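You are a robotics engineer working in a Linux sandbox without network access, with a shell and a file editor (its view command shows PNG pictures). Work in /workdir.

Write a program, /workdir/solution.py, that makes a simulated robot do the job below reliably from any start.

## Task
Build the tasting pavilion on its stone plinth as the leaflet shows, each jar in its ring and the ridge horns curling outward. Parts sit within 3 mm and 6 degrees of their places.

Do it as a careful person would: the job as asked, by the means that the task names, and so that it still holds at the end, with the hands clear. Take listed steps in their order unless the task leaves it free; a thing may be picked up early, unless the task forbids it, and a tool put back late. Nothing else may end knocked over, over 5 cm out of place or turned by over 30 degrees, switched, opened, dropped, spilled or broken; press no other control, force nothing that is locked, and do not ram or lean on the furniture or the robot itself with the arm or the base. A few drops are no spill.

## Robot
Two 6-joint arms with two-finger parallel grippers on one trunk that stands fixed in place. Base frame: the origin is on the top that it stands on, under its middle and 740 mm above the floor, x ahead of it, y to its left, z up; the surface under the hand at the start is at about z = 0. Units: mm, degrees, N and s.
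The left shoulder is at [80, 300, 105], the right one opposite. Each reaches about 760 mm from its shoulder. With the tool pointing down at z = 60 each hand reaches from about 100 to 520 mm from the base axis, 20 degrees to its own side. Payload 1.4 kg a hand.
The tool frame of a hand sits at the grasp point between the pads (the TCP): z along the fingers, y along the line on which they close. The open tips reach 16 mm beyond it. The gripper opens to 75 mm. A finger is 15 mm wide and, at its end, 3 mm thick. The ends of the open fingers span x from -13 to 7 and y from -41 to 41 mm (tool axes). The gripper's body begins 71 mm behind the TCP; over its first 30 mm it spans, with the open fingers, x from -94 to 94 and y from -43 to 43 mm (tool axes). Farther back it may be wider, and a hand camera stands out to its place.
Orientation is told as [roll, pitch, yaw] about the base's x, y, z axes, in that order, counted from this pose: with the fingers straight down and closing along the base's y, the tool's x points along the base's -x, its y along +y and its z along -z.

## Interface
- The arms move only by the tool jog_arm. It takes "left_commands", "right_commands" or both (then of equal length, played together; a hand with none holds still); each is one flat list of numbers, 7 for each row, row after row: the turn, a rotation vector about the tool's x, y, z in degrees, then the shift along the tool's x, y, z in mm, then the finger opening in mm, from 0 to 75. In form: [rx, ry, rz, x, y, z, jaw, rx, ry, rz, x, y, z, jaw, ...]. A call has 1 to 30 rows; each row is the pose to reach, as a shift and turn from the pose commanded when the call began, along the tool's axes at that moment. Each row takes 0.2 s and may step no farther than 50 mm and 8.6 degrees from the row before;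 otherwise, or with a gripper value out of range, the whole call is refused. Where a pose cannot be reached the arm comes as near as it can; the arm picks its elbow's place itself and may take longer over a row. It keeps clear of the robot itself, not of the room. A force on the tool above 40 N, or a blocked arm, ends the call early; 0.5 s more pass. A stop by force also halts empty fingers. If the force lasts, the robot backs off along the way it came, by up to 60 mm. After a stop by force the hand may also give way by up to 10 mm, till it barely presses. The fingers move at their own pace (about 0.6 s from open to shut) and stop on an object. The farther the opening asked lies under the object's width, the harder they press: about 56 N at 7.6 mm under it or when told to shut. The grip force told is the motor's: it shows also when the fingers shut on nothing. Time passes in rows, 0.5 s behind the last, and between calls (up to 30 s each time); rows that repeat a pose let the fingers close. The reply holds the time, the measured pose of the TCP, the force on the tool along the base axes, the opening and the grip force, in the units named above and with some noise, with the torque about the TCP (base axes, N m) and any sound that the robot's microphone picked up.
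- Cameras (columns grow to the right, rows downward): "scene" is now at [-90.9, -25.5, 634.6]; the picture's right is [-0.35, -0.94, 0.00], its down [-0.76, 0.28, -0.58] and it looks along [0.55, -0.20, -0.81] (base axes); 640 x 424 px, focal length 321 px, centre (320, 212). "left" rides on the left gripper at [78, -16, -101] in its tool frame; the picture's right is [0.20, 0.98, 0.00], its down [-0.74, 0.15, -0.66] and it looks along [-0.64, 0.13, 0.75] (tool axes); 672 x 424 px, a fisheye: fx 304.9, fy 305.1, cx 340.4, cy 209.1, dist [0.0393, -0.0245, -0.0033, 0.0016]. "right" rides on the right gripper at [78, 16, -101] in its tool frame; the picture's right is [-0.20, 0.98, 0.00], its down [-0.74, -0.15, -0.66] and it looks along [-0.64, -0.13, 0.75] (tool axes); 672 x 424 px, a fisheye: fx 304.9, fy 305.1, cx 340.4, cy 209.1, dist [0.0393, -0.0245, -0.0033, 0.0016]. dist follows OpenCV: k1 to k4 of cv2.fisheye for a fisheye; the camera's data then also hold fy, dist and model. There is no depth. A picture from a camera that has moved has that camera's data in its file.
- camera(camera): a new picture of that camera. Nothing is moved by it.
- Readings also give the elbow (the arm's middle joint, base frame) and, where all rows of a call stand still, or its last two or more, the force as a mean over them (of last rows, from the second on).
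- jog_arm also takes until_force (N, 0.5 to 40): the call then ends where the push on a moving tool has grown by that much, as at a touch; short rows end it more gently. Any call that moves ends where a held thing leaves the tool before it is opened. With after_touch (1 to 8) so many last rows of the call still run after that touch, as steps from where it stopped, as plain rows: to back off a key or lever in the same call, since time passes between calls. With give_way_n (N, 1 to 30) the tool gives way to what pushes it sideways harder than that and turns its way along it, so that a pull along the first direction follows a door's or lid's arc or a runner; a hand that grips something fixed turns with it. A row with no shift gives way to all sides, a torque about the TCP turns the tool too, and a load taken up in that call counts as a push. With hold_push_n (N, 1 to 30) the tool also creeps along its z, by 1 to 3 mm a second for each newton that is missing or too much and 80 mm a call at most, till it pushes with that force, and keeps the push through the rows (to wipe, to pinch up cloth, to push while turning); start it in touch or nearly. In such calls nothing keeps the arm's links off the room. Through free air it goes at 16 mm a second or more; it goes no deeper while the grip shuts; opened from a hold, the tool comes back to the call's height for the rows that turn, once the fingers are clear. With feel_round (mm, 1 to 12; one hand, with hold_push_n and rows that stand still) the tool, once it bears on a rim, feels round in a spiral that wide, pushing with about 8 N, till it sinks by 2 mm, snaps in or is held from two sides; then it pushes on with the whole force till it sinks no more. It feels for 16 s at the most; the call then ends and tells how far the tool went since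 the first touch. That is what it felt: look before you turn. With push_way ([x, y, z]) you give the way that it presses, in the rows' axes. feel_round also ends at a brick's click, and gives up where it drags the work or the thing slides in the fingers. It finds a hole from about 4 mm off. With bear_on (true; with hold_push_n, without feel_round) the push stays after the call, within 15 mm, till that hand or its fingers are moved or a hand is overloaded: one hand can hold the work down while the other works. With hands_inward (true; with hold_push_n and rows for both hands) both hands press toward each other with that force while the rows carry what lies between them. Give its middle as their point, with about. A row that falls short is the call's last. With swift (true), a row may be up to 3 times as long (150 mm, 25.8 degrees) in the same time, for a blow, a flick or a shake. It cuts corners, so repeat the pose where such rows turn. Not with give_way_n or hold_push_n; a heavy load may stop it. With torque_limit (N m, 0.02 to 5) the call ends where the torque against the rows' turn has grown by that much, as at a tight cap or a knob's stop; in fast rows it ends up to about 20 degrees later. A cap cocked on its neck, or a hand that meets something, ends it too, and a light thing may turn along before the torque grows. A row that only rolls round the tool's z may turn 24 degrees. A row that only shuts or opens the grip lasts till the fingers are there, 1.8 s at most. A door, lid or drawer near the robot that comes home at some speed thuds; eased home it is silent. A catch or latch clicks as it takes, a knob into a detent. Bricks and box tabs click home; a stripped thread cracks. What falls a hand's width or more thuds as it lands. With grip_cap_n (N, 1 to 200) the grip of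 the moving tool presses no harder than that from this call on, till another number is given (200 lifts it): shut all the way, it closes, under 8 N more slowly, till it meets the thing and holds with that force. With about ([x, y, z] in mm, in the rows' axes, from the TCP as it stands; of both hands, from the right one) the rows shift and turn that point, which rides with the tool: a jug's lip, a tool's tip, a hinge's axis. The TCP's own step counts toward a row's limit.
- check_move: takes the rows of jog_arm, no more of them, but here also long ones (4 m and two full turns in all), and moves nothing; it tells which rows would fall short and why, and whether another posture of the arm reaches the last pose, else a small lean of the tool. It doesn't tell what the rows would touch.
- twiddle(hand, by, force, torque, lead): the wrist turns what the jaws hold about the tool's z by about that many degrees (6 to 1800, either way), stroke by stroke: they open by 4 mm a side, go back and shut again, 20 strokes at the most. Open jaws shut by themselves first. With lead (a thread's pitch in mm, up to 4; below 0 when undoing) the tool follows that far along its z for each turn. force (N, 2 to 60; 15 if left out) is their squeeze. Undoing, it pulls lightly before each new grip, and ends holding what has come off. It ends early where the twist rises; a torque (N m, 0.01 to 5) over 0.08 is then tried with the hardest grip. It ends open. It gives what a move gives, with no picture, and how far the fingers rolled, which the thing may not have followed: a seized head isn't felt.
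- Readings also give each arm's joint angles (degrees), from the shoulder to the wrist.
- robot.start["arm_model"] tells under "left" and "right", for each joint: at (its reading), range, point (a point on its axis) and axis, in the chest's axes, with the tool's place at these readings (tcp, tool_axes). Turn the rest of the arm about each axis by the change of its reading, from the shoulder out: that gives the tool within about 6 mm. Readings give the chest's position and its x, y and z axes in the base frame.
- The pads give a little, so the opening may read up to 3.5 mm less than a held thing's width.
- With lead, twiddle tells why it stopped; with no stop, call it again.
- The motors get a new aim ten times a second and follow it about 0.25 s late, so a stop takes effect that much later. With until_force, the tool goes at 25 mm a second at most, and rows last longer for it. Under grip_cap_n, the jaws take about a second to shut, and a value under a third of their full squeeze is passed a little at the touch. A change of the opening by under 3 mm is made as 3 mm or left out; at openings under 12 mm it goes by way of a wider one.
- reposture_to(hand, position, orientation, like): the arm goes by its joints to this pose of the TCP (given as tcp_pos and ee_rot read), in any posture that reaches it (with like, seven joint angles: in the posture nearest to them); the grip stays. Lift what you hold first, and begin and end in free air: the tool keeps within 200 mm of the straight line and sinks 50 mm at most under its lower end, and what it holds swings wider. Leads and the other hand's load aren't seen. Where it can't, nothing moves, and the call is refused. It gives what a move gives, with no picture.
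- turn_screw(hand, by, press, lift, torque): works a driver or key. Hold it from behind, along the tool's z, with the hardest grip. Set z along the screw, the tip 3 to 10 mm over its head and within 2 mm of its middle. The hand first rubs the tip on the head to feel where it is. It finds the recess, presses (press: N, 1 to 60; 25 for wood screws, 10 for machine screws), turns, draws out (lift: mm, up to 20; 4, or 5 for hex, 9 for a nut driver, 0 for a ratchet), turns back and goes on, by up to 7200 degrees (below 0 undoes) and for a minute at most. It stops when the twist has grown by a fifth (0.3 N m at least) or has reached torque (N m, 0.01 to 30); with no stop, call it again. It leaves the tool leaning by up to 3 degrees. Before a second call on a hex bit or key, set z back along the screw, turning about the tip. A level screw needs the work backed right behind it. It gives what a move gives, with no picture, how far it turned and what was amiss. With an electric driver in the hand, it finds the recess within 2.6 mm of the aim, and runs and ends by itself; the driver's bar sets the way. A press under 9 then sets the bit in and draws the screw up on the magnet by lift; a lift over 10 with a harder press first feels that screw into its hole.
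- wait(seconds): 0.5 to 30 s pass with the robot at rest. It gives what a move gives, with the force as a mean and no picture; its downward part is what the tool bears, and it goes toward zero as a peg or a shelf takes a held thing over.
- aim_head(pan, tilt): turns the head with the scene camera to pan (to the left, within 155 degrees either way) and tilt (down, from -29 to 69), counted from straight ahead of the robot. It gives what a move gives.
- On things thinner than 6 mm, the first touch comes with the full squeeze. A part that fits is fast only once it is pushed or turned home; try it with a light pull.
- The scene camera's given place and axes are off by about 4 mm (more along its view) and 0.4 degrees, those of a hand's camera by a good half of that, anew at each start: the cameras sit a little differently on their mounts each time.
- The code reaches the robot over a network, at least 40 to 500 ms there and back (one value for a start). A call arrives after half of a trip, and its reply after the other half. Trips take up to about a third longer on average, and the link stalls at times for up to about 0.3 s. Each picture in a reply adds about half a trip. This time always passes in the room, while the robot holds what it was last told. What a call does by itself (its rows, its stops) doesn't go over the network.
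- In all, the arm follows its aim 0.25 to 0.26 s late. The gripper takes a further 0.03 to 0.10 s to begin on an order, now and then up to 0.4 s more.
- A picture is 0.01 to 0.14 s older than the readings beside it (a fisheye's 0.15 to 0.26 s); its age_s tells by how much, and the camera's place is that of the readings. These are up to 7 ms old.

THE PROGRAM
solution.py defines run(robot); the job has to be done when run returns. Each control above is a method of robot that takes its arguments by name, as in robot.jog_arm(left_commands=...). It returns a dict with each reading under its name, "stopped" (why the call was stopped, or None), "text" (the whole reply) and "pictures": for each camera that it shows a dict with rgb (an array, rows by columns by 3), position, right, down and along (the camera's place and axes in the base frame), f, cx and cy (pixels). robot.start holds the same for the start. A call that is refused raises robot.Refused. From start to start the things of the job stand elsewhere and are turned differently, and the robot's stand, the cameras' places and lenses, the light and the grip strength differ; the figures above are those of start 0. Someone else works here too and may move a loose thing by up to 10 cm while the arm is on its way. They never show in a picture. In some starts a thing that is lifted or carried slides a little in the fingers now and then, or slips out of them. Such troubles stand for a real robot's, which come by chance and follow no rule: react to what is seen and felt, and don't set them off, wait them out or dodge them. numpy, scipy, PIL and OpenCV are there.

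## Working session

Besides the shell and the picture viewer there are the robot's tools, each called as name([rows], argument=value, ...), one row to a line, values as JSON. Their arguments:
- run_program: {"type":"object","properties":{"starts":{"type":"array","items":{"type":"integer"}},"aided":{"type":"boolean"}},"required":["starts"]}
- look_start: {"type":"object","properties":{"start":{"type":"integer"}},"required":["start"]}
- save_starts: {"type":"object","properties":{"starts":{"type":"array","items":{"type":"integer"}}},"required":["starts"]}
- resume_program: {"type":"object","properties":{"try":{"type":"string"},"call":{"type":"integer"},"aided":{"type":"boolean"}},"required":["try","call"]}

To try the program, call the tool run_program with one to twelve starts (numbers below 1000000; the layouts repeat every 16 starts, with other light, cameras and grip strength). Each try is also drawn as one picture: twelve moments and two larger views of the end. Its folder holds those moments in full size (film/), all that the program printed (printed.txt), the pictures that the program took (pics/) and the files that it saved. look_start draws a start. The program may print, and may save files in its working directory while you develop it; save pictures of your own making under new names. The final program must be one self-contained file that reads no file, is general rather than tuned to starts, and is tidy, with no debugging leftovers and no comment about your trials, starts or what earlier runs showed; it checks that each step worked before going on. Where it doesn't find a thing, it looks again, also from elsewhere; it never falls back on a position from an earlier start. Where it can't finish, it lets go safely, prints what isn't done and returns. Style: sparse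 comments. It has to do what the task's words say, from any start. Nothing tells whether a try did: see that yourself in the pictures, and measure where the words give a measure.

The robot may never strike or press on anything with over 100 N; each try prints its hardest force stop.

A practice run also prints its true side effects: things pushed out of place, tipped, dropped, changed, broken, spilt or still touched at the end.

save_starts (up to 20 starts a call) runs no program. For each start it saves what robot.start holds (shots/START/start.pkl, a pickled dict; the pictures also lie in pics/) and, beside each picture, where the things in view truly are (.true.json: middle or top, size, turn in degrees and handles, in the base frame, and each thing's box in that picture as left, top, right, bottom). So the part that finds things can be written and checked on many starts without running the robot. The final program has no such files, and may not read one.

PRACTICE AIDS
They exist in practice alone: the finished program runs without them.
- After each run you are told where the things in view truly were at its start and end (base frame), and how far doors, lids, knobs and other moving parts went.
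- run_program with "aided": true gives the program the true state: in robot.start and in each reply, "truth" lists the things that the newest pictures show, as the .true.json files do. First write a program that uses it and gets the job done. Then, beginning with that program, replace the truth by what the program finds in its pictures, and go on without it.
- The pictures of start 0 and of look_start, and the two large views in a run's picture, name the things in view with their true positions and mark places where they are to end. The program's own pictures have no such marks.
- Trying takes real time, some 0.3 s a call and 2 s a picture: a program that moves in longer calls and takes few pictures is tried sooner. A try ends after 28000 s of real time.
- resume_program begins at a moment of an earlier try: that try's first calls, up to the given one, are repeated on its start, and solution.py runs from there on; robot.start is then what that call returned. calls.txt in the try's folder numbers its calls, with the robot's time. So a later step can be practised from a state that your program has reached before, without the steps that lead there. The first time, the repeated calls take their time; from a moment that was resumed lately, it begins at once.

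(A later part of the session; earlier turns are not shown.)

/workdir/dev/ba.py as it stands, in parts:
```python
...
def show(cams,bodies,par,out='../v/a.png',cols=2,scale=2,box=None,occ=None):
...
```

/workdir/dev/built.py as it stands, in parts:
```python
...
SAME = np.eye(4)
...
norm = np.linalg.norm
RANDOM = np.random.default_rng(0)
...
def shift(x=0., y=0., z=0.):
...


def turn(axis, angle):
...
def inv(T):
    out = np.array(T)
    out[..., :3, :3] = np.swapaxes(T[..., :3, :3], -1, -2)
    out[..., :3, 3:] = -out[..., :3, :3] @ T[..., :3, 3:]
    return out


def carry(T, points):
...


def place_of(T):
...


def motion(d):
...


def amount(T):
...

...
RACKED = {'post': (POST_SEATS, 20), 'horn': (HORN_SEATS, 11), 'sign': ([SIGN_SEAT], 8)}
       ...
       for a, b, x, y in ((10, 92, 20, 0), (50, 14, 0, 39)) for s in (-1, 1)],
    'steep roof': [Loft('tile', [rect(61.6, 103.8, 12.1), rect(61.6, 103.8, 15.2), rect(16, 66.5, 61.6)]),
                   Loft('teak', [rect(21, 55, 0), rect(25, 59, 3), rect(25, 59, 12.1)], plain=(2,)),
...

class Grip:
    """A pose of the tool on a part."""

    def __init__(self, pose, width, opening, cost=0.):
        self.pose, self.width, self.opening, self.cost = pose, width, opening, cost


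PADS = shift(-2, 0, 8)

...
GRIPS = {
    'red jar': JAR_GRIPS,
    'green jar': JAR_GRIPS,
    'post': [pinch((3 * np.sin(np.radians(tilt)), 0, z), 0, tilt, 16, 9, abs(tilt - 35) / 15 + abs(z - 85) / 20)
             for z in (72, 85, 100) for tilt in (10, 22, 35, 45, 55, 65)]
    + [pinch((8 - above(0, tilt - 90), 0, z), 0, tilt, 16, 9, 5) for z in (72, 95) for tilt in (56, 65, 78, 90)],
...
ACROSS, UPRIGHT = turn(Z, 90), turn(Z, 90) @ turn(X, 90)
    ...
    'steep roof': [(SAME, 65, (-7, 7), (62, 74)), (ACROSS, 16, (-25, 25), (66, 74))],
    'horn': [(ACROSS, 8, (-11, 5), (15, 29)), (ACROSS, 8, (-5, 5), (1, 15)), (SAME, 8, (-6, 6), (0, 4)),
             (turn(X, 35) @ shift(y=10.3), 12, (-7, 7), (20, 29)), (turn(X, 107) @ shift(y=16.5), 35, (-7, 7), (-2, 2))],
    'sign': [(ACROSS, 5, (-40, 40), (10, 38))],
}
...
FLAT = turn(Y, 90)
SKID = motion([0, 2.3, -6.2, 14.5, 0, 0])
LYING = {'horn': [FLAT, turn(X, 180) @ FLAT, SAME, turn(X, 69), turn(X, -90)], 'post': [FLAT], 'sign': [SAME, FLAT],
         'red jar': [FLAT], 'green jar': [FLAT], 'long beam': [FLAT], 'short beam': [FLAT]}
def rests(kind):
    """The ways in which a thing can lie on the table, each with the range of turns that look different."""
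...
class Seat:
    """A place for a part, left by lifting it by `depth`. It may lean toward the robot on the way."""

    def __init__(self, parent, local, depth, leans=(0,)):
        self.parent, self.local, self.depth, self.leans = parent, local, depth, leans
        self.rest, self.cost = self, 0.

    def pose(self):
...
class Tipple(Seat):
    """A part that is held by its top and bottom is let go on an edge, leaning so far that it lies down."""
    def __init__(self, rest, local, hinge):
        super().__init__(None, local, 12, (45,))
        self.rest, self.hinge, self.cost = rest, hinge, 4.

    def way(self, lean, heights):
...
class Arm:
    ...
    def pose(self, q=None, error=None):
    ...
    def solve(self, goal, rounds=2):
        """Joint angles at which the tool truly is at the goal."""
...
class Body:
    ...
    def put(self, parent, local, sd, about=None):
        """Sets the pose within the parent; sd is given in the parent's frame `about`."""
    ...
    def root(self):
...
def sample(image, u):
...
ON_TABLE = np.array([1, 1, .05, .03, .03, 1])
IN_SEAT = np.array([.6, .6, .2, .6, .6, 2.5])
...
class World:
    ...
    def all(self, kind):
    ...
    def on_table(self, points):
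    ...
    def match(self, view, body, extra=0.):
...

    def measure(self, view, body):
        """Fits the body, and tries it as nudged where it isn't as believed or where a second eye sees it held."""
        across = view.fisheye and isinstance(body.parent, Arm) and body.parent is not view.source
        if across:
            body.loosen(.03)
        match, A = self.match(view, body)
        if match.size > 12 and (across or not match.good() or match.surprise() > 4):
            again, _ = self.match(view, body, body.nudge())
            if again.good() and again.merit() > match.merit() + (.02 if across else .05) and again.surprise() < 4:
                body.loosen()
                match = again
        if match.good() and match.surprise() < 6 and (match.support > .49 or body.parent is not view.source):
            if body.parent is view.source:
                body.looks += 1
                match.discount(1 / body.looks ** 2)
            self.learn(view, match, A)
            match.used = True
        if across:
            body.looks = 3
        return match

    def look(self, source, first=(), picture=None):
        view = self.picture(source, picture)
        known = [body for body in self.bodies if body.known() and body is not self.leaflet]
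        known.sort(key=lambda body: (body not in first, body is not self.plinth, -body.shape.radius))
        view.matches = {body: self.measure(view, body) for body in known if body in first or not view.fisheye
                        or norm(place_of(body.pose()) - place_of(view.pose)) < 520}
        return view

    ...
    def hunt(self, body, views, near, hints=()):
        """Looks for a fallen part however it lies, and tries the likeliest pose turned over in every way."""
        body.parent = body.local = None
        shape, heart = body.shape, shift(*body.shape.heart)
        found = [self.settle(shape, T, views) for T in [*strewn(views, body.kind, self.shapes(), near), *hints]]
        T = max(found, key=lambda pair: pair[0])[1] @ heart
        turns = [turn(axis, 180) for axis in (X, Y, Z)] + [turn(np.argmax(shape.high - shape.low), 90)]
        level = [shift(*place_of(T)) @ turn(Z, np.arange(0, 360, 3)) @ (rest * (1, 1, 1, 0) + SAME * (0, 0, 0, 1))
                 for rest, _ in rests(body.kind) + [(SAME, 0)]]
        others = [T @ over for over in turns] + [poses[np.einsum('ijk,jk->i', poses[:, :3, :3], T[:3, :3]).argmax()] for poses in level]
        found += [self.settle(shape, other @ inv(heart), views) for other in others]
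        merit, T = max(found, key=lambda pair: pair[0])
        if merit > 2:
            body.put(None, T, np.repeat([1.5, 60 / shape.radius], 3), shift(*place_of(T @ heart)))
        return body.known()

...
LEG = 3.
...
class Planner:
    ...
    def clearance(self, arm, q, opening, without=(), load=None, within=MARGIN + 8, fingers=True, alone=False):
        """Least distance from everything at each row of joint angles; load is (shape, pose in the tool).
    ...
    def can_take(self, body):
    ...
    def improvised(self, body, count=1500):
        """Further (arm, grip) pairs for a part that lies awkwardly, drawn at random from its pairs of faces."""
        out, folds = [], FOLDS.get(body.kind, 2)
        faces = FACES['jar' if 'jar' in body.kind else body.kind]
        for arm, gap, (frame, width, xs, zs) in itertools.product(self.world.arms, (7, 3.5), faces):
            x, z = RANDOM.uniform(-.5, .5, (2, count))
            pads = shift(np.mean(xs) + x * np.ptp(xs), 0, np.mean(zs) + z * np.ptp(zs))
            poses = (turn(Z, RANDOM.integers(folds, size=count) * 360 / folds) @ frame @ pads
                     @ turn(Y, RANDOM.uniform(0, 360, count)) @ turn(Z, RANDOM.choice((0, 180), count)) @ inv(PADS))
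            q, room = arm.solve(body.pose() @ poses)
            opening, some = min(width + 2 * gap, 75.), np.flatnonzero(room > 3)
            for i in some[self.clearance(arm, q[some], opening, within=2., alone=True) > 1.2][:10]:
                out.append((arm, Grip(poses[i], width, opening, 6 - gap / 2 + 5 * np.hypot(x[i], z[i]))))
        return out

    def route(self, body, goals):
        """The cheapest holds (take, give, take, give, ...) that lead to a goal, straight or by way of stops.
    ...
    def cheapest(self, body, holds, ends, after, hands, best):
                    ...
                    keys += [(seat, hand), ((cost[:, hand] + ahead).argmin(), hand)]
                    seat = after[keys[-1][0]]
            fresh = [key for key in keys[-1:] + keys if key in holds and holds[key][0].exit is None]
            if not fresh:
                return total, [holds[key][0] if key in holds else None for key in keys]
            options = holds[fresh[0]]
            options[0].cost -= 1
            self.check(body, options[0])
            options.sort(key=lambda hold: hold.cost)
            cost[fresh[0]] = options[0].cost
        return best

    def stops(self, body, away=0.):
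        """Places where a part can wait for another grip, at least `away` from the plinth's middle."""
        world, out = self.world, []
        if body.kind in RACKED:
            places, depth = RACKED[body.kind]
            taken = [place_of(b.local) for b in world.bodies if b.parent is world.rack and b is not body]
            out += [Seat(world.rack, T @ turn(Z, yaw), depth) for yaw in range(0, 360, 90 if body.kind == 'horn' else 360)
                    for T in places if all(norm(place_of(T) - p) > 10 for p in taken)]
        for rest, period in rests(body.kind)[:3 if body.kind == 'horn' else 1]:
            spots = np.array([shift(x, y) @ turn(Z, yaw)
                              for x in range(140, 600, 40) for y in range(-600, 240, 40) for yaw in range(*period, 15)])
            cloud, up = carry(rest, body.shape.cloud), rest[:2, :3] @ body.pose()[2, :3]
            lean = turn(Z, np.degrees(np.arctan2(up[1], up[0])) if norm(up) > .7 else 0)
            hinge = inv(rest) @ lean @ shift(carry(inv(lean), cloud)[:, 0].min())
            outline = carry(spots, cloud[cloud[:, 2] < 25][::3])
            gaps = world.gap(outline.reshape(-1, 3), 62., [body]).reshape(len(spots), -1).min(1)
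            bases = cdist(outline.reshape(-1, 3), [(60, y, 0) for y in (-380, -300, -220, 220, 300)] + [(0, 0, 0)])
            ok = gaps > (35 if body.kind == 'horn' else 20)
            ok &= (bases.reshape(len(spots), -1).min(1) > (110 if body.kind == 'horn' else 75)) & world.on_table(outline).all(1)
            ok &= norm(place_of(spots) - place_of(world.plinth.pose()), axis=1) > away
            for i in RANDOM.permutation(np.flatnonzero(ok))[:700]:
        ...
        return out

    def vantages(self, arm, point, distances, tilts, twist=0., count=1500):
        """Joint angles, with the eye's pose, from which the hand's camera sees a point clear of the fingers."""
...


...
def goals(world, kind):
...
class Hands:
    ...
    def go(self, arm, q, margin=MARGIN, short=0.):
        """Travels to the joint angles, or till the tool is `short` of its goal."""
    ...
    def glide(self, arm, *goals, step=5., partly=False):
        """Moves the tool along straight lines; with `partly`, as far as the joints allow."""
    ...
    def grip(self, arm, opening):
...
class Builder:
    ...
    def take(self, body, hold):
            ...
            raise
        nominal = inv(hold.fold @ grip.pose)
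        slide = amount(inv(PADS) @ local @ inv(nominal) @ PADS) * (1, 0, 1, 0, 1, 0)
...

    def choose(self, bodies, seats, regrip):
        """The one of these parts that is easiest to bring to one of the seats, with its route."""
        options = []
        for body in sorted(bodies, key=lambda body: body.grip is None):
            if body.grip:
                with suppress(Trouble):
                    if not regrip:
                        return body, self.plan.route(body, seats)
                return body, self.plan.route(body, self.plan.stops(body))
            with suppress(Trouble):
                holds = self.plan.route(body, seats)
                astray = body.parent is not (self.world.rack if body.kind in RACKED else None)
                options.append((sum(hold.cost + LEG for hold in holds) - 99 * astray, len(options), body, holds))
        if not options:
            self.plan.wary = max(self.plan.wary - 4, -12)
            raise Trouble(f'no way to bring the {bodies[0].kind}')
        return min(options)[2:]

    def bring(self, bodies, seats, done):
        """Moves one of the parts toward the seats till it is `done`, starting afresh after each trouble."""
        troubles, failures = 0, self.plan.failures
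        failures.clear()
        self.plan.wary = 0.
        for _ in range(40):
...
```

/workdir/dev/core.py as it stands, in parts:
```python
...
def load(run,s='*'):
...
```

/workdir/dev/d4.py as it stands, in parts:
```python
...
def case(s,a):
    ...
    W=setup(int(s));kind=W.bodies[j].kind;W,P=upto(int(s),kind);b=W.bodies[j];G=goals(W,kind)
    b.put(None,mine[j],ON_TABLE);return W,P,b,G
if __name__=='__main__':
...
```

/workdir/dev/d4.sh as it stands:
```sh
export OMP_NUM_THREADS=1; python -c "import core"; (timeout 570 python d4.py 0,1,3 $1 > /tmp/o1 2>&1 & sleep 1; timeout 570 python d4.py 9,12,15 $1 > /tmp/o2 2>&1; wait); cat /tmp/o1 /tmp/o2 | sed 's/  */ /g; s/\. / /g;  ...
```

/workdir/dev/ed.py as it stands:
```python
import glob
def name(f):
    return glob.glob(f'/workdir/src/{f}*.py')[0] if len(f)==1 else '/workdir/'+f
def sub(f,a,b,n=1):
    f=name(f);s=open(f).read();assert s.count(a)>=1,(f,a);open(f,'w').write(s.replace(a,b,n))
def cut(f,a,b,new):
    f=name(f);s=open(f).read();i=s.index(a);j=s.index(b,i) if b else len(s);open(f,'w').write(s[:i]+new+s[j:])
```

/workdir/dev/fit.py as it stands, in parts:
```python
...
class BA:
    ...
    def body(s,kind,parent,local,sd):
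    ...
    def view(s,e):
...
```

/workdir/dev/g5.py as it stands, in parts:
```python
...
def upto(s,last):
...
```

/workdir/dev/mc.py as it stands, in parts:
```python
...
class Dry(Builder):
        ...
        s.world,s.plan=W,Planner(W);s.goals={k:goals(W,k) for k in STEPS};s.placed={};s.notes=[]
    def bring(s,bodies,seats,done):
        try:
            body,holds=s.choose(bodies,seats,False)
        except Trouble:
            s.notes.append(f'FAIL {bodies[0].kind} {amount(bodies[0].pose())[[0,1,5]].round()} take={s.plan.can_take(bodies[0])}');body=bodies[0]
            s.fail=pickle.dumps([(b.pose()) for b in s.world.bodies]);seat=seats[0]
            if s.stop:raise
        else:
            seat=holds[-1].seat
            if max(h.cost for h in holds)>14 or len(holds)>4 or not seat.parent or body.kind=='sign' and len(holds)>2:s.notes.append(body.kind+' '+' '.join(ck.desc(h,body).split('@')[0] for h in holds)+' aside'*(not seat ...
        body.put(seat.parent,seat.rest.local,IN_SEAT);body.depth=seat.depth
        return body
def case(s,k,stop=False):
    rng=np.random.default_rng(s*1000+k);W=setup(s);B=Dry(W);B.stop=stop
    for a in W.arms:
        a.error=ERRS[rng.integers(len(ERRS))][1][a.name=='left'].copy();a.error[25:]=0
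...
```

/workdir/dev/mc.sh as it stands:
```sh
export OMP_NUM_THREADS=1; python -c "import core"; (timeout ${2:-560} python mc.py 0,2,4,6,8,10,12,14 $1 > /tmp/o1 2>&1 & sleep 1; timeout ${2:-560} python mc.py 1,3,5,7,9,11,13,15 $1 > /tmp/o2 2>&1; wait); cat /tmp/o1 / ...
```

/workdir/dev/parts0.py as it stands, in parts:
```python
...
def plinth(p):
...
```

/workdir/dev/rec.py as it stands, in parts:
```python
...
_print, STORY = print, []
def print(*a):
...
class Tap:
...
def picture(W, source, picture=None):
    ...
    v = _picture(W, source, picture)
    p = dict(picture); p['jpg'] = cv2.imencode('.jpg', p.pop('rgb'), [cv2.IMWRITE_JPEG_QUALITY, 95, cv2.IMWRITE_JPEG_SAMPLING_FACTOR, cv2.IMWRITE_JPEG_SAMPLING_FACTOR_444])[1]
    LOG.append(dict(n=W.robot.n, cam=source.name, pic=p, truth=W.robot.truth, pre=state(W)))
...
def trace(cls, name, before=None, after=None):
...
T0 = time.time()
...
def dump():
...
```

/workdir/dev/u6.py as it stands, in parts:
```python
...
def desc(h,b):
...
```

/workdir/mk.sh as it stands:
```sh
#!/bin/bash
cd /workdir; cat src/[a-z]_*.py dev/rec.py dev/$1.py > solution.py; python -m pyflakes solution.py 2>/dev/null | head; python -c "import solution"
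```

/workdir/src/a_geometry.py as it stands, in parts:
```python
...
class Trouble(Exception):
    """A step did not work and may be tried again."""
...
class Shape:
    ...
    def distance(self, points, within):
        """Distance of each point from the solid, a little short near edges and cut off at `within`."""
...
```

```bash
cd /workdir/dev && cat > e4.py <<'E'
from ed import *
cut('b','class Grip:','PADS =','''class Grip:
    """A pose of the tool on a part. From a grip that is askew, the part turns till it lies flat on the pads."""

    def __init__(self, pose, width, opening, cost=0., skew=SAME):
        self.pose, self.squared, self.width, self.opening, self.cost = pose @ skew, pose, width, opening, cost


''')
sub('h','nominal = inv(hold.fold @ grip.pose)','nominal = inv(hold.fold @ grip.squared)')
cut('f','            q, room = arm.solve(body.pose() @ poses)','        return out\n\n    def route','''            askew = RANDOM.uniform(-1, 1, (count, 6)) * (0, 0, 0, 1, 0, 1) * RANDOM.random((count, 1))
            skews = PADS @ motion(askew * (32 if body.kind == 'horn' else 12)) @ inv(PADS)
            q, room = arm.solve(body.pose() @ poses @ skews)
            opening, some = min(width + 2 * gap, 75.), np.flatnonzero(room > 3)
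            costs = 5 - gap / 2 + 5 * np.hypot(x, z) + 4 * norm(askew, axis=1)
            for i in some[self.clearance(arm, q[some], opening, within=2., alone=True) > 1.2][:10]:
                out.append((arm, Grip(poses[i], width, opening, costs[i], skews[i])))
''')
cut('f','    def stops(self','    def vantages','''    def spots(self, body, rest, period, away=0., count=700):
        """Free places on the table for a part that lies in this way, each with the room around it."""
        world, small = self.world, body.kind == 'horn'
        spots = np.array([shift(x, y) @ turn(Z, yaw)
                          for x in range(140, 600, 40) for y in range(-600, 240, 40) for yaw in range(*period, 15)])
        cloud = carry(rest, body.shape.cloud)
        outline = carry(spots, cloud[cloud[:, 2] < 25][::3])
        gaps = world.gap(outline.reshape(-1, 3), 62., [body]).reshape(len(spots), -1).min(1)
        bases = cdist(outline.reshape(-1, 3), [(60, y, 0) for y in (-380, -300, -220, 220, 300)] + [(0, 0, 0)])
        ok = (gaps > (35 if small else 20)) & (bases.reshape(len(spots), -1).min(1) > (110 if small else 75))
        ok &= world.on_table(outline).all(1) & (norm(place_of(spots) - place_of(world.plinth.pose()), axis=1) > away)
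        return [(spots[i] @ rest, gaps[i]) for i in RANDOM.permutation(np.flatnonzero(ok))[:count]]

    def stops(self, body, away=0.):
        """Places where a part can wait for another grip, at least `away` from the plinth's middle."""
        world, out = self.world, []
        if body.kind in RACKED:
            places, depth = RACKED[body.kind]
            taken = [place_of(b.local) for b in world.bodies if b.parent is world.rack and b is not body]
            out += [Seat(world.rack, T @ turn(Z, yaw), depth) for yaw in range(0, 360, 90 if body.kind == 'horn' else 360)
                    for T in places if all(norm(place_of(T) - p) > 10 for p in taken)]
        for rest, period in rests(body.kind)[:3 if body.kind == 'horn' else 1]:
            up = rest[:2, :3] @ body.pose()[2, :3]
            lean = turn(Z, np.degrees(np.arctan2(up[1], up[0])) if norm(up) > .7 else 0)
            hinge = inv(rest) @ lean @ shift(carry(inv(lean) @ rest, body.shape.cloud)[:, 0].min())
            for T, gap in self.spots(body, rest, period, away):
                wobbly = body.kind in RACKED and rest[2, 2] > .9
                out.append(Seat(None, T, 12, cost=(62 - gap) / 20 + 8 * wobbly))
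                if body.kind == 'horn' and not wobbly or 'beam' in body.kind and abs(body.pose()[2, 2]) < .8:
                    start = T @ inv(SKID if body.kind == 'horn' and lean[0, 0] > .9 else SAME)
                    out.append(Tipple(out[-1], start, start @ hinge))
        return out

    def dumps(self, body):
        """Open places at which to let a part go just above the table, about as it is, and see how it comes to lie."""
        out = []
        for k in range(12):
            T = motion([0, 0, 0, *RANDOM.normal(0, 2 * k, 2), 0]) @ body.pose()
            corners, height = carry(T, body.shape.corners), 1 + k % 3 * 4
            rest = shift(*-corners[:, :2].mean(0), height - corners[:, 2].min()) @ T
            out += [Seat(None, T, 12, cost=10 + height / 2 + (62 - gap) / 4)
                    for T, gap in self.spots(body, rest, (0, 360), 240., 150)]
        return out

''')
sub('b','''    def __init__(self, parent, local, depth, leans=(0,)):
        self.parent, self.local, self.depth, self.leans = parent, local, depth, leans
        self.rest, self.cost = self, 0.
''','''    def __init__(self, parent, local, depth, leans=(0,), cost=0.):
        self.parent, self.local, self.depth, self.leans = parent, local, depth, leans
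        self.rest, self.cost = self, cost
''')
sub('b','''        super().__init__(None, local, 12, (45,))
        self.rest, self.hinge, self.cost = rest, hinge, 4.
''','''        super().__init__(None, local, 12, (45,), 4.)
        self.rest, self.hinge = rest, hinge
''')
sub('e','''        if merit > 2:
''','''        if 'beam' in body.kind and T[2, 2] < 0:
            T = T @ shift(z=12) @ turn(Y, 180)
        if merit > 2:
''')
cut('dev/d4.py','    b.put(None,mine[j]',None,'''    T=mine[j]
    if 'beam' in kind and T[2,2]<0:T=T@shift(z=12)@turn(Y,180)
    if kind=='post':
        for o,g in zip([o for o in W.all(kind) if o is not b],G):o.put(g.parent,g.local,IN_SEAT)
        G=G[3:]
    b.put(None,T,ON_TABLE);return W,P,b,G
if __name__=='__main__':
  for (s,a) in F:
    if s not in sys.argv[1].split(','):continue
    c=case(s,a)
    if not c or len(sys.argv)>2 and c[2].kind.split()[-1] not in sys.argv[2] or c[2].pose()[2,2]>.995:continue
    W,P,b,G=c;t=time.time();res=[]
    for g in G if b.kind=='horn' else G[:1]:
        try:res.append(' '.join(ck.desc(h,b).split('@')[0] for h in P.route(b,[g])))
        except Trouble:res.append('NO')
    if 'NO' in res:
        try:res.append('dump '+' '.join(ck.desc(h,b).split('@')[0] for h in P.route(b,P.stops(b,240.)+P.dumps(b))))
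        except Trouble:res.append('NODUMP')
    print(s,a,b.kind,'z',carry(b.pose(),b.shape.middle[None])[0,2].round(),b.pose()[2,:3].round(1),' | '.join(res),f'{time.time()-t:.0f}s',flush=True)
''')
E
python e4.py; time bash d4.sh
```

```text
12 99 green jar z 23 [ 1 0.3 -0 ] r*:4 r*:6 1s
15 101 green jar z 23 [ 0.6 -0.8 -0 ] r*:6 r*:7 2s
3 105 green jar z 29 [1 0.2 0.2] r*:3 r*:3 1s
0 28 horn z 10 [-0 1 0.1] r*:8 r*:10l45 r24:4 r24:4 | NO | NODUMP 67s
1 28 horn z 15 [-1 0 0] r*:7 r*:7 r24:3 r24:3 | l*:7 l*:7 r20:9 r20:18 r17:19 r17:5 16s
12 28 horn z 5 [-0 0.9 0.4] l*:16 l*:8 | r*:8 r*:11l45 r29:3 r29:4 13s
15 28 horn z 10 [0 1 0.1] l*:11 l*:12 | l*:8 l*:12l45 r29:5 r29:4 16s
15 58 horn z 5 [0 0.9 0.4] NO | NO | dump l*:7 l*:16 42s
3 28 horn z 5 [0 0.9 0.4] NO | NO | NODUMP 24s
3 58 horn z 4 [-1 -0.1 -0.1] NO | l*:9 l*:8 r20:9 r20:19 r17:15 r17:10l6 | dump l*:11 l*:9 28s
9 45 horn z 4 [-1 0 0] r24:5 r24:11 | NO | dump r24:5 r24:3 18s
1 78 long beam z 21 [-0.1 0.1 1 ] r35:1 r35:5l6 0s
12 69 long beam z 17 [0 0.1 1 ] r36:3 r36:5l4 0s
3 78 long beam z 20 [1 0.1 0 ] r*:3 r*:7l45 r26:2 r26:6l6 2s
0 18 post z 58 [ 0.2 0.5 -0.8] l*:7 l*:11 l23:7 l23:5 11s
1 18 post z 18 [ 1 -0 0] NO | dump l*:11 l*:9 11s
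1 48 post z 23 [-0.9 -0.4 0.2] l25:6 l25:5 l19:5 l19:6 3s
12 18 post z 18 [-1 0 0] l*:7 l*:9 3s
12 48 post z 25 [-0.1 1 0.2] r20:14 r20:10 2s
15 18 post z 80 [0.2 0 1 ] l8:-0 l8:-0 0s
3 18 post z 29 [0 1 0.1] NO | dump l*:4 l*:5 22s
9 18 post z 8 [1 0 0] l*:9 l*:9 2s
9 35 post z 8 [ 1 -0 0] l*:10 l*:6 2s
0 63 red jar z 43 [ 0.7 0.7 -0 ] r*:4 r*:9 2s
1 68 red jar z 23 [-1 -0 -0] r*:5 r*:7 1s
12 59 red jar z 21 [ 1 -0.1 0 ] NO | dump r*:4 r*:15 9s
1 38 sign z 40 [0.6 0 0.8] l23:1 l23:5l23 0s
12 38 sign z 18 [-0.9 0.3 -0.2] NO | dump l*:10 l*:19 9s
12 89 wide roof z 38 [-0.3 0 1 ] r4:1 r4:1 0s
real	3m9.767s
user	5m7.906s
sys	0m0.947s
```

```bash
cd /workdir/dev && cat > e5.py <<'E'
from ed import *
sub('b',"""(SAME, 8, (-6, 6), (0, 4)),
             (turn(X, 35) @ shift(y=10.3), 12, (-7, 7), (20, 29)), (turn(X, 107) @ shift(y=16.5), 35, (-7, 7), (-2, 2))],
    'sign': [(ACROSS, 5, (-40, 40), (10, 38))],""","""(SAME, 8, (-11, 11), (-2, 6)),
             (turn(X, 35) @ shift(y=10.3), 12, (-11, 11), (18, 29)),
             (turn(X, 107) @ shift(y=16.5), 35, (-11, 11), (-4, 4))],
    'sign': [(ACROSS, 5, (-40, 40), (10, 38)), (shift(z=25) @ UPRIGHT, 50, (-5, 5), (-13, 13))],""")
sub('b',"'sign': [SAME, FLAT],","'sign': [SAME, turn(X, 90), FLAT],")
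sub('f',"rests(body.kind)[:3 if body.kind == 'horn' else 1]","rests(body.kind)[:{'horn': 3, 'sign': 2}.get(body.kind, 1)]")
sub('f',"wobbly = body.kind in RACKED and rest[2, 2] > .9","wobbly = body.kind == 'sign' or body.kind == 'horn' and rest[2, 2] > .9")
sub('f',"cost=(62 - gap) / 20 + 8 * wobbly)","cost=(62 - gap) / 20 + wobbly * (16 - 8 * rest[2, 2]))")
sub('f',"""            opening, some = min(width + 2 * gap, 75.), np.flatnonzero(room > 3)
""","""            tips = np.array(list(itertools.product((-1, 1), (-5.5, 0, 5.5), (7, 13.5))))[:, (1, 0, 2)]
            bite = body.shape.distance(carry(poses, tips * (1, width / 2 - 1.5, 1)).reshape(-1, 3), 1.) < 0
            some = np.flatnonzero((room > 3) & bite.reshape(count, 2, -1).any(2).all(1))
            opening = min(width + 2 * gap, 75.)
""")
cut('h','    def choose(self','    def bring','''    def choose(self, bodies, seats, regrip):
        """The one of these parts that is easiest to bring to one of the seats, with its route.

        Where there is no route, a part is put somewhere else to be taken anew.
        """
        plan, options = self.plan, []
        bodies = [body for body in bodies if body.grip] or bodies
        for body in bodies:
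            with suppress(Trouble):
                if not (body.grip and regrip):
                    holds = plan.route(body, seats)
                    astray = body.parent is not (self.world.rack if body.kind in RACKED else None)
                    cost = sum(hold.cost + LEG for hold in holds if hold) - 99 * astray
                    options.append((cost, len(options), body, holds))
        if options:
            return min(options)[2:]
        body = bodies[RANDOM.integers(len(bodies))]
        if plan.wary > -8 and not body.grip:
            plan.wary -= 4
            raise Trouble(f'no way to bring the {body.kind}')
        return body, plan.route(body, plan.stops(body) + plan.dumps(body))

''')
E
python e5.py; grep -n "def distance" -A16 ../src/a_geometry.py; time bash d4.sh horn,sign,jar
```

```text
199:    def distance(self, points, within):
200-        """Distance of each point from the solid, a little short near edges and cut off at `within`."""
201-        out = np.array(np.broadcast_to(within, len(points)), float)
202-        box = np.maximum(self.low - points, points - self.high).max(1)
203-        near = np.flatnonzero(box < out)
204-        for loft in self.lofts if len(near) else ():
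205-            if loft.planes:
206-                i = near[np.maximum(loft.low - points[near], points[near] - loft.high).max(1) < out[near]]
207-                out[i] = np.minimum(out[i], (points[i] @ loft.planes[0] - loft.planes[1]).max(1))
208-        return out
209-
210-
12 99 green jar z 23 [ 1 0.3 -0 ] r*:5 r*:3 1s
15 101 green jar z 23 [ 0.6 -0.8 -0 ] r*:5 r*:6 2s
3 105 green jar z 29 [1 0.2 0.2] r*:3 r*:5 2s
0 28 horn z 10 [-0 1 0.1] r*:7 r*:11l45 r24:4 r24:4 | NO | NODUMP 68s
1 28 horn z 15 [-1 0 0] r*:6 r*:7 | l*:4 l*:3 r20:9 r20:18 r17:19 r17:5 15s
12 28 horn z 5 [-0 0.9 0.4] r*:7 r*:12l45 r24:3 r24:3 | r*:8 r*:11 11s
15 28 horn z 10 [0 1 0.1] l*:7 l*:12l45 r24:4 r24:3 | l*:8 l*:13l45 r29:5 r29:4 21s
15 58 horn z 5 [0 0.9 0.4] NO | NO | dump l*:17 l*:18 35s
3 28 horn z 5 [0 0.9 0.4] NO | NO | dump l*:8 l*:17 35s
3 58 horn z 4 [-1 -0.1 -0.1] r*:11 r*:7 r23:5 r23:6 | r*:12 r*:7 r20:7 r20:19 r17:15 r17:10l6 14s
9 45 horn z 4 [-1 0 0] r24:5 r24:11 | NO | dump r24:5 r24:3 22s
0 63 red jar z 43 [ 0.7 0.7 -0 ] r*:5 r*:8 r2:-0 r2:-1 2s
1 68 red jar z 23 [-1 -0 -0] r*:4 r*:8 1s
12 59 red jar z 21 [ 1 -0.1 0 ] NO | dump r*:3 r*:13 13s
1 38 sign z 40 [0.6 0 0.8] l23:1 l23:5l23 0s
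12 38 sign z 18 [-0.9 0.3 -0.2] NO | dump l*:4 l*:13 22s
real	2m16.632s
user	4m23.014s
sys	0m0.795s
```

```bash
cd /workdir/dev && cat > e6.py <<'E'
from ed import *
sub('f',"""            options.sort(key=lambda hold: hold.cost)
            cost[fresh[0]]""","""            if options[0].cost == np.inf and fresh[0][0] > 20:
                cost[20:, fresh[0][1]] += .1
            options.sort(key=lambda hold: hold.cost)
            cost[fresh[0]]""")
E
python e6.py; cat > t5.py <<'E'
from d4 import *
def tryit(P,b,G,tag):
    t=time.time()
    try:r=' '.join(ck.desc(h,b).split('@')[0] for h in P.route(b,G))
    except Trouble:r=f'NO {len(P.improvised(b))}'
    print(tag,r,f'{time.time()-t:.0f}s',flush=True)
if sys.argv[1]=='a':
    W,P,b,G=case('0',28);tryit(P,b,G[1:],'0/28')
    W,P,b,G=case('12',59);tryit(P,b,G,'12/59')
    W,P,b,G=case('15',58);tryit(P,b,G,'15/58')
    W,P,b,G=case('3',18);tryit(P,b,G,'3/18')
else:
  for s in 0,3,9:
    for kind,R in ('sign',FLAT),('sign',FLAT),('steep roof',turn(Y,111.2)),('steep roof',turn(X,107)),('red jar',turn(X,180)):
        W,P=upto(s,kind);b=W.all(kind)[0];c=carry(R,b.shape.corners);rest=shift(*-c[:,:2].mean(0),-c[:,2].min())@R
        T=[T for T,g in P.spots(b,rest,(0,360)) if T[0,3]<480][0];b.put(None,T,ON_TABLE);tryit(P,b,goals(W,kind),f'{s} {kind} {place_of(T).round()}')
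E
export OMP_NUM_THREADS=1; python -c "import core"; (python t5.py a > /tmp/o1 2>&1 & sleep 1; python t5.py b > /tmp/o2 2>&1; wait); cat /tmp/o1 /tmp/o2
```

```text
0/28 r*:7 r*:11l45 r29:4 r29:3 10s
12/59 NO 20 4s
15/58 NO 10 7s
3/18 l*:5 l*:5 l23:7 l23:5 5s
0 sign [374. 176.   3.] l*:4 l*:22 r18:20 r18:8l23 5s
0 sign [476. 206.   3.] l*:7 l*:21 l25:20 l25:4l23 12s
0 steep roof [408. -52.  34.] NO 4 2s
0 steep roof [ 209. -571.   54.] NO 20 2s
0 red jar [180.   0.  63.] NO 40 1s
3 sign [ 192. -501.    3.] r*:6 r*:25 l17:21 l17:6l23 7s
3 sign [ 119. -612.    3.] NO 10 5s
3 steep roof [290.  39.  34.] NO 35 3s
3 steep roof [271.  69.  54.] r*:5 r*:6 r2:0 r2:0 2s
3 red jar [420. 160.  63.] NO 40 1s
9 sign [ 244. -400.    3.] NO 3 5s
9 sign [ 248. -579.    3.] r*:5 r*:22 l26:22 l26:5l23 10s
9 steep roof [ 380. -440.   34.] r*:4 r*:8 r2:2 r2:2 2s
9 steep roof [409. -40.  54.] l*:5 l*:5 2s
9 red jar [ 380. -600.   63.] NO 20 1s
```

```bash
cd /workdir/dev && python - <<'E'
from ed import *
cut('dev/mc.py','    def bring(s','def case','''    def bring(s,bodies,seats,done):
        s.plan.wary=0
        for k in range(6):
            try:
                body,holds=s.choose(bodies,seats,False)
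            except Trouble:continue
            seat=holds[-1].seat
            if k or max(h.cost for h in holds)>14 or not seat.parent or any(h.grip not in GRIPS[body.kind] for h in holds) or body.kind=='sign' and len(holds)>2:s.notes.append(body.kind+f' try{k}'*(k>0)+' '+' '.join(ck.desc(h,body).split('@')[0] for h in holds)+' aside'*(not seat.parent))
            body.put(seat.parent,seat.rest.local,IN_SEAT);body.depth=seat.depth
            if seat in seats:return body
        s.notes.append(f'FAIL {bodies[0].kind} {amount(bodies[0].pose())[[0,1,5]].round()} take={s.plan.can_take(bodies[0])}');body=bodies[0];seat=seats[0]
        if s.stop:raise Trouble()
        body.put(seat.parent,seat.rest.local,IN_SEAT);body.depth=seat.depth
        return body
''')
E
time bash mc.sh 0:8
```

```text
1 6 10s sign l35:19 l35:6l23
1 7 9s (long beam moved); sign l35:15 l35:6l23
3 0 8s sign l22:-0 l22:8 l17:11 l17:6l23
3 1 10s (long beam moved); sign l22:-0 l22:8 l7:11 l7:6l23
3 2 10s sign l22:-0 l22:8 l8:11 l8:7l23
3 3 9s (green jar moved); sign l22:-0 l22:8 l17:12 l17:6l23
3 4 8s sign l22:-0 l22:8 l7:11 l7:6l23
3 5 9s (long beam moved); sign l22:-0 l22:8 l16:10 l16:6l23
3 7 10s (steep roof moved); sign l22:-0 l22:8 l7:11 l7:6l23
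6 1 12s (short beam moved); red jar r*:4 r*:4; sign l21:0 l21:8 l23:8 l23:4l23
6 6 9s red jar r*:4 r*:4
6 7 14s (green jar moved); red jar r*:6 r*:5; sign r22:0 r22:8 l22:8 l22:4l23
12 2 12s short beam try1 l*:12 l*:8 r20:0 r20:1
12 7 13s (steep roof moved); short beam try1 l*:12 l*:8 r20:0 r20:1
15 2 5s steep roof r16:4 r16:2 aside
real	8m43.323s
user	15m42.421s
sys	0m0.681s
```

```bash
cd /workdir/dev && python - <<'E'
from ck import *
L=load(20,'68')
for i in (200,215,230,245,252,253,254,255,256,257):
    st=L[i].get('post',L[i]['pre']);b={k:(T,l) for k,T,p,l in st['bodies']}
    print(i,L[i]['cam'],amount(b['plinth'][0])[[0,1,5]],amount(b['wide roof'][1]),amount(b['steep roof'][1])[:3])
show(L,[254,256],scale=1)
E
```

```text
200 scene [ 314.15 -247.68    1.12] [ 14.04  -0.77 137.44  -0.4   -0.13  -0.09] [ 1.17 -0.41 49.25]
215 scene [ 314.88 -247.99    1.  ] [ 13.2   -0.34 137.74  -0.13  -0.1    0.42] [ 0.72 -0.7  49.03]
230 right [ 315.15 -248.09    0.85] [ 13.13  -0.21 137.81  -0.18  -0.17   0.54] [ 0.64 -0.7  49.05]
245 right [ 315.3  -248.15    0.84] [ 13.02  -0.22 137.82  -0.18  -0.16   0.5 ] [ 0.66 -0.74 48.99]
252 right [ 315.63 -248.21    0.74] [  9.7   -0.12 129.53  -0.06   5.13   0.02] [-1.09 -0.28 57.29]
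253 scene [ 315.61 -248.33    0.73] [  9.5   -0.74 129.56   0.     5.12  -0.23] [-0.96  0.2  57.35]
254 right [ 315.62 -248.33    0.73] [  9.5   -0.74 129.56   0.     5.13  -0.23] [-2.6 -0.7 54.9]
255 left [ 315.69 -248.43    0.74] [  9.51  -0.74 129.45  -0.06   5.23  -0.18] [-2.77 -0.02 55.61]
256 right [ 315.62 -248.46    0.72] [ 12.6   -3.15 127.38  -4.08   2.12  -1.71] [-3.69  0.3  58.58]
257 scene [ 315.6  -248.41    0.72] [ 14.57  -1.26 135.13  -0.69   0.1    0.14] [-2.46  1.25 54.8 ]
```

```bash
cd /workdir/dev && cat > e7.py <<'E'
from ed import *
sub('e','def measure(self, view, body):','def measure(self, view, body, keen=True):')
sub('e','if match.size > 12 and (across or','if keen and match.size > 12 and (across or')
sub('e','''        view.matches = {body: self.measure(view, body) for body in known if body in first or not view.fisheye
                        or norm(place_of(body.pose()) - place_of(view.pose)) < 520}
''','''        view.matches = {}
        for body in known:
            if body in first or not view.fisheye or norm(place_of(body.pose()) - place_of(view.pose)) < 520:
                built = body.parent and body.root() is self.plinth
                view.matches[body] = self.measure(view, body, body in first or not built)
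''')
E
python e7.py; cat > slips.py <<'E'


_run = run
def run(robot):
    import random
    tap = Tap(robot); rng = random.Random(int(robot.start['pictures']['scene']['position'][0] * 1000))
    todo = ['post', rng.choice(['long beam', 'short beam']), 'horn', 'horn', 'sign'] + rng.sample(['steep roof', 'post', 'green jar', 'wide roof'], 1)
    def after(B, r, body, hold):
        arm, H, W = hold.arm, B.hands, B.world
        if body.kind in todo and not getattr(body, 'was', 0):
            todo.remove(body.kind); body.was = 1
            with suppress(Trouble):
                H.glide(arm, shift(z=rng.uniform(0, 12 if 'jar' in body.kind else 40)) @ arm.pose(), step=15., partly=True)
                if rng.random() < .6 and 'jar' not in body.kind:
                    to = place_of(W.plinth.pose()) - place_of(arm.pose()); to[2] = 0
                    H.go(arm, arm.solve(shift(*(to * rng.uniform(0, .25))) @ shift(z=rng.uniform(5, 30)) @ arm.pose())[0])
            print('DROP', body.kind, place_of(body.pose()))
            H.grip(arm, hold.grip.width + 9)
            with suppress(Trouble): H.glide(arm, arm.pose() @ shift(z=-45), step=10., partly=True)
            H.grip(arm, 0)
    trace(Builder, 'take', None, after)
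    try:
        _run(tap)
        print('DONE', tap.n, tap.clock, round(time.time() - T0), [l for l in STORY if l.startswith(('Stopped', 'Not seen', 'The pav'))])
    except Exception:
        open('trace.txt', 'w').write(traceback.format_exc()); print('FAILED', traceback.format_exc().split('\n')[-2])
    dump()
E
sed -i 's/cv2.IMWRITE_JPEG_QUALITY, 95/cv2.IMWRITE_JPEG_QUALITY, 92/' rec.py; cd ..; ./mk.sh slips; du -sh runs; df -h /workdir | tail -1
```

```text
1.2G	runs
/dev/vda        252G  2.7G   79G   4% /
```

run_program(starts=[7,13,67,21,22,24])

```text
start 7: the program ran to its end; ended at 2443 s after 1002 calls; force stops 0; side effects: none; picture: runs/021_start7/film.png
truly, at the start (base frame, mm): teak post middle [307.0, 142.0, 79.0], turned -89.0 degrees; teak post middle [308.0, 82.0, 79.0], turned -89.0 degrees; teak post middle [309.0, 22.0, 79.0], turned -89.0 degrees; teak post middle [310.0, -38.0, 79.0], turned -89.0 degrees; jam tasting jar middle [550.0, -585.0, 32.0], turned 60.0 degrees; choco tasting jar middle [393.0, -639.0, 32.0], turned 21.0 degrees; long beam middle [364.0, -5.0, 6.0], turned -86.0 degrees; long beam middle [423.0, -21.0, 6.0], turned -89.0 degrees; short beam middle [473.0, -45.0, 6.0], turned -101.0 degrees; short beam middle [524.0, 9.0, 6.0], turned 89.0 degrees; wide roof middle [234.0, -629.0, 31.0], turned 0.0 degrees; steep roof middle [546.0, -342.0, 37.0], turned 36.0 degrees; ridge horn middle [260.0, 0.0, 27.0], turned -89.0 degrees; ridge horn middle [261.0, -55.0, 27.0], turned -89.0 degrees; tasting sign middle [254.0, 110.0, 35.0], turned -89.0 degrees; stone plinth middle [307.0, -300.0, 21.0], turned -90.0 degrees
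truly, at the end (base frame, mm): teak post middle [272.0, -229.0, 89.0], turned 180.0 degrees; teak post middle [272.0, -370.0, 89.0], turned -180.0 degrees; teak post middle [368.0, -230.0, 89.0], turned 180.0 degrees; teak post middle [368.0, -370.0, 89.0], turned -1.0 degrees; jam tasting jar middle [320.0, -272.0, 52.0], turned 72.0 degrees; choco tasting jar middle [320.0, -328.0, 52.0], turned 82.0 degrees; long beam middle [368.0, -300.0, 141.0], turned 90.0 degrees; long beam middle [272.0, -299.0, 141.0], turned 90.0 degrees; short beam middle [320.0, -229.0, 153.0], turned -180.0 degrees; short beam middle [320.0, -371.0, 153.0], turned 0.0 degrees; wide roof middle [320.0, -301.0, 168.0], turned 91.0 degrees; steep roof middle [320.0, -300.0, 224.0], turned 91.0 degrees; ridge horn middle [319.0, -271.0, 266.0], turned 91.0 degrees; ridge horn middle [321.0, -330.0, 266.0], turned -89.0 degrees; tasting sign middle [225.0, -299.0, 45.0], turned -90.0 degrees
DONE 1002 2442.7 3003 ['Not seen in place: wide roof, steep roof']

start 13: the program ran to its end; ended at 3401 s after 1222 calls; force stops 0; side effects: none; picture: runs/021_start13/film.png
truly, at the start (base frame, mm): teak post middle [285.0, 125.0, 79.0], turned -91.0 degrees; teak post middle [285.0, 65.0, 79.0], turned -91.0 degrees; teak post middle [284.0, 5.0, 79.0], turned -91.0 degrees; teak post middle [283.0, -55.0, 79.0], turned -91.0 degrees; jam tasting jar middle [482.0, -523.0, 32.0], turned 82.0 degrees; choco tasting jar middle [620.0, -355.0, 32.0], turned 72.0 degrees; long beam middle [347.0, -3.0, 6.0], turned -92.0 degrees; long beam middle [145.0, 43.0, 6.0], turned -115.0 degrees; short beam middle [434.0, 48.0, 6.0], turned 128.0 degrees; short beam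 middle [488.0, -113.0, 6.0], turned -102.0 degrees; wide roof middle [208.0, -578.0, 31.0], turned 1.0 degrees; steep roof middle [572.0, -669.0, 37.0], turned -100.0 degrees; ridge horn middle [234.0, -15.0, 27.0], turned -91.0 degrees; ridge horn middle [233.0, -70.0, 27.0], turned -91.0 degrees; tasting sign middle [232.0, 96.0, 35.0], turned -91.0 degrees; stone plinth middle [307.0, -300.0, 21.0], turned -90.0 degrees
truly, at the end (base frame, mm): teak post middle [272.0, -230.0, 89.0], turned -180.0 degrees; teak post middle [272.0, -370.0, 89.0], turned 180.0 degrees; teak post middle [368.0, -230.0, 89.0], turned -180.0 degrees; jam tasting jar middle [321.0, -272.0, 52.0], turned 127.0 degrees; choco tasting jar middle [321.0, -327.0, 52.0], turned 86.0 degrees; long beam middle [369.0, -300.0, 141.0], turned 90.0 degrees; long beam middle [272.0, -300.0, 141.0], turned 90.0 degrees; short beam middle [320.0, -229.0, 153.0], turned 0.0 degrees; short beam middle [320.0, -370.0, 153.0], turned 180.0 degrees; wide roof middle [321.0, -301.0, 168.0], turned 90.0 degrees; steep roof middle [321.0, -300.0, 224.0], turned -91.0 degrees; ridge horn middle [321.0, -330.0, 266.0], turned -91.0 degrees; ridge horn middle [322.0, -271.0, 266.0], turned 89.0 degrees; tasting sign middle [217.0, 60.0, 8.0], turned -95.0 degrees
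DONE 1222 3369.0 4131 ['Stopped: the sign would not go into its place. Not done: sign.']

start 67: the program did not end by itself; ended at 702 s after 350 calls; force stops 0; side effects: none; picture: runs/021_start67/film.png
truly, at the start (base frame, mm): teak post middle [178.0, 86.0, 79.0], turned -72.0 degrees; teak post middle [197.0, 29.0, 79.0], turned -72.0 degrees; teak post middle [215.0, -28.0, 79.0], turned -72.0 degrees; teak post middle [233.0, -85.0, 79.0], turned -72.0 degrees; jam tasting jar middle [413.0, -427.0, 32.0], turned 136.0 degrees; choco tasting jar middle [539.0, -323.0, 32.0], turned -171.0 degrees; long beam middle [172.0, 191.0, 6.0], turned -154.0 degrees; long beam middle [339.0, 35.0, 6.0], turned -92.0 degrees; short beam middle [380.0, -54.0, 6.0], turned 88.0 degrees; short beam middle [455.0, -297.0, 6.0], turned -78.0 degrees; wide roof middle [225.0, -656.0, 31.0], turned 137.0 degrees; steep roof middle [463.0, -597.0, 37.0], turned 52.0 degrees; ridge horn middle [174.0, -63.0, 27.0], turned -72.0 degrees; ridge horn middle [190.0, -115.0, 27.0], turned -72.0 degrees; tasting sign middle [137.0, 41.0, 35.0], turned -72.0 degrees; stone plinth middle [257.0, -300.0, 21.0], turned -90.0 degrees
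truly, at the end (base frame, mm): teak post middle [222.0, -230.0, 89.0], turned -180.0 degrees; teak post middle [222.0, -370.0, 89.0], turned 91.0 degrees; teak post middle [318.0, -230.0, 89.0], turned -90.0 degrees; teak post middle [318.0, -370.0, 89.0], turned -90.0 degrees; jam tasting jar middle [270.0, -273.0, 52.0], turned 149.0 degrees; choco tasting jar middle [270.0, -328.0, 52.0], turned 130.0 degrees; long beam middle [172.0, 191.0, 6.0], turned -154.0 degrees; long beam middle [329.0, 33.0, 6.0], turned -100.0 degrees; short beam middle [380.0, -54.0, 6.0], turned 88.0 degrees; short beam middle [455.0, -297.0, 6.0], turned -78.0 degrees; wide roof middle [225.0, -656.0, 31.0], turned 137.0 degrees; steep roof middle [463.0, -597.0, 37.0], turned 52.0 degrees; ridge horn middle [173.0, -64.0, 27.0], turned -72.0 degrees; ridge horn middle [189.0, -116.0, 27.0], turned -72.0 degrees; tasting sign middle [137.0, 41.0, 35.0], turned -72.0 degrees

start 21: the program ran to its end; ended at 2819 s after 1234 calls; force stops 0; side effects: none; picture: runs/021_start21/film.png
truly, at the start (base frame, mm): teak post middle [240.0, 190.0, 79.0], turned -110.0 degrees; teak post middle [220.0, 134.0, 79.0], turned -110.0 degrees; teak post middle [200.0, 77.0, 79.0], turned -110.0 degrees; teak post middle [180.0, 20.0, 79.0], turned -110.0 degrees; jam tasting jar middle [543.0, -458.0, 32.0], turned -144.0 degrees; choco tasting jar middle [613.0, -318.0, 32.0], turned -164.0 degrees; long beam middle [360.0, 98.0, 6.0], turned -112.0 degrees; long beam middle [470.0, 168.0, 6.0], turned -85.0 degrees; short beam middle [452.0, -34.0, 6.0], turned 95.0 degrees; short beam middle [539.0, 108.0, 6.0], turned -92.0 degrees; wide roof middle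 [293.0, -486.0, 31.0], turned -4.0 degrees; steep roof middle [493.0, -316.0, 37.0], turned -118.0 degrees; ridge horn middle [146.0, 74.0, 27.0], turned -110.0 degrees; ridge horn middle [127.0, 23.0, 27.0], turned -110.0 degrees; tasting sign middle [180.0, 179.0, 35.0], turned -110.0 degrees; stone plinth middle [307.0, -200.0, 21.0], turned -90.0 degrees
truly, at the end (base frame, mm): teak post middle [272.0, -130.0, 89.0], turned 180.0 degrees; teak post middle [272.0, -270.0, 89.0], turned 180.0 degrees; teak post middle [368.0, -130.0, 89.0], turned -180.0 degrees; teak post middle [368.0, -270.0, 89.0], turned -180.0 degrees; jam tasting jar middle [320.0, -172.0, 52.0], turned -100.0 degrees; choco tasting jar middle [321.0, -226.0, 52.0], turned -122.0 degrees; long beam middle [368.0, -199.0, 141.0], turned -90.0 degrees; long beam middle [271.0, -201.0, 141.0], turned -90.0 degrees; short beam middle [320.0, -269.0, 153.0], turned 0.0 degrees; short beam middle [321.0, -130.0, 153.0], turned 0.0 degrees; wide roof middle [320.0, -199.0, 168.0], turned 90.0 degrees; steep roof middle [320.0, -199.0, 224.0], turned 90.0 degrees; ridge horn middle [320.0, -169.0, 266.0], turned 90.0 degrees; ridge horn middle [320.0, -228.0, 266.0], turned -90.0 degrees; tasting sign middle [225.0, -199.0, 45.0], turned -90.0 degrees
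DONE 1234 2818.8 3479 ['The pavilion is built.']

start 22: the program ran to its end; ended at 2474 s after 1028 calls; force stops 0; side effects: none; picture: runs/021_start22/film.png
truly, at the start (base frame, mm): teak post middle [187.0, 186.0, 79.0], turned -59.0 degrees; teak post middle [218.0, 135.0, 79.0], turned -59.0 degrees; teak post middle [249.0, 84.0, 79.0], turned -59.0 degrees; teak post middle [280.0, 32.0, 79.0], turned -59.0 degrees; jam tasting jar middle [163.0, -352.0, 32.0], turned 142.0 degrees; choco tasting jar middle [550.0, -416.0, 32.0], turned -21.0 degrees; long beam middle [359.0, 138.0, 6.0], turned -89.0 degrees; long beam middle [410.0, 143.0, 6.0], turned 94.0 degrees; short beam middle [489.0, 92.0, 6.0], turned -87.0 degrees; short beam middle [482.0, -154.0, 6.0], turned 109.0 degrees; wide roof middle [389.0, -573.0, 31.0], turned 102.0 degrees; steep roof middle [595.0, -317.0, 37.0], turned 93.0 degrees; ridge horn middle [216.0, 40.0, 27.0], turned -59.0 degrees; ridge horn middle [245.0, -7.0, 27.0], turned -59.0 degrees; tasting sign middle [157.0, 133.0, 35.0], turned -59.0 degrees; leaflet middle [617.0, 168.0, 133.0], turned -90.0 degrees
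truly, at the end (base frame, mm): teak post middle [272.0, -130.0, 89.0], turned 180.0 degrees; teak post middle [272.0, -270.0, 89.0], turned -91.0 degrees; jam tasting jar middle [320.0, -172.0, 52.0], turned -128.0 degrees; choco tasting jar middle [321.0, -227.0, 52.0], turned 7.0 degrees; wide roof middle [320.0, -201.0, 168.0], turned 90.0 degrees; steep roof middle [320.0, -202.0, 224.0], turned 89.0 degrees; ridge horn middle [321.0, -172.0, 266.0], turned 89.0 degrees; ridge horn middle [320.0, -232.0, 266.0], turned -91.0 degrees; tasting sign middle [225.0, -199.0, 45.0], turned -90.0 degrees
DONE 1028 2473.2 3077 ['The pavilion is built.']

start 24: the program ran to its end; ended at 2243 s after 913 calls; force stops 0; side effects: none; picture: runs/021_start24/film.png
truly, at the start (base frame, mm): teak post middle [312.0, 166.0, 79.0], turned -118.0 degrees; teak post middle [284.0, 112.0, 79.0], turned -118.0 degrees; teak post middle [256.0, 59.0, 79.0], turned -118.0 degrees; teak post middle [228.0, 6.0, 79.0], turned -118.0 degrees; jam tasting jar middle [526.0, -448.0, 32.0], turned 156.0 degrees; choco tasting jar middle [428.0, -531.0, 32.0], turned -72.0 degrees; long beam middle [320.0, 299.0, 6.0], turned 19.0 degrees; long beam middle [379.0, 89.0, 6.0], turned 88.0 degrees; short beam middle [443.0, 52.0, 6.0], turned -106.0 degrees; short beam middle [507.0, 117.0, 6.0], turned -95.0 degrees; wide roof middle [256.0, -515.0, 31.0], turned 76.0 degrees; steep roof middle [610.0, -340.0, 37.0], turned 168.0 degrees; ridge horn middle [202.0, 65.0, 27.0], turned -118.0 degrees; ridge horn middle [177.0, 16.0, 27.0], turned -118.0 degrees; tasting sign middle [251.0, 164.0, 35.0], turned -118.0 degrees; stone plinth middle [307.0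, -200.0, 21.0], turned -90.0 degrees
truly, at the end (base frame, mm): teak post middle [272.0, -130.0, 89.0], turned 180.0 degrees; teak post middle [272.0, -270.0, 89.0], turned -180.0 degrees; teak post middle [368.0, -130.0, 89.0], turned -180.0 degrees; jam tasting jar middle [320.0, -172.0, 52.0], turned -160.0 degrees; choco tasting jar middle [321.0, -226.0, 52.0], turned -38.0 degrees; long beam middle [272.0, -200.0, 141.0], turned -90.0 degrees; long beam middle [368.0, -200.0, 141.0], turned 90.0 degrees; wide roof middle [320.0, -200.0, 168.0], turned 90.0 degrees; steep roof middle [321.0, -200.0, 224.0], turned 90.0 degrees; ridge horn middle [321.0, -229.0, 266.0], turned -92.0 degrees; ridge horn middle [321.0, -170.0, 266.0], turned 90.0 degrees; tasting sign middle [225.0, -200.0, 45.0], turned -90.0 degrees
DONE 913 2242.6 2705 ['The pavilion is built.']
```

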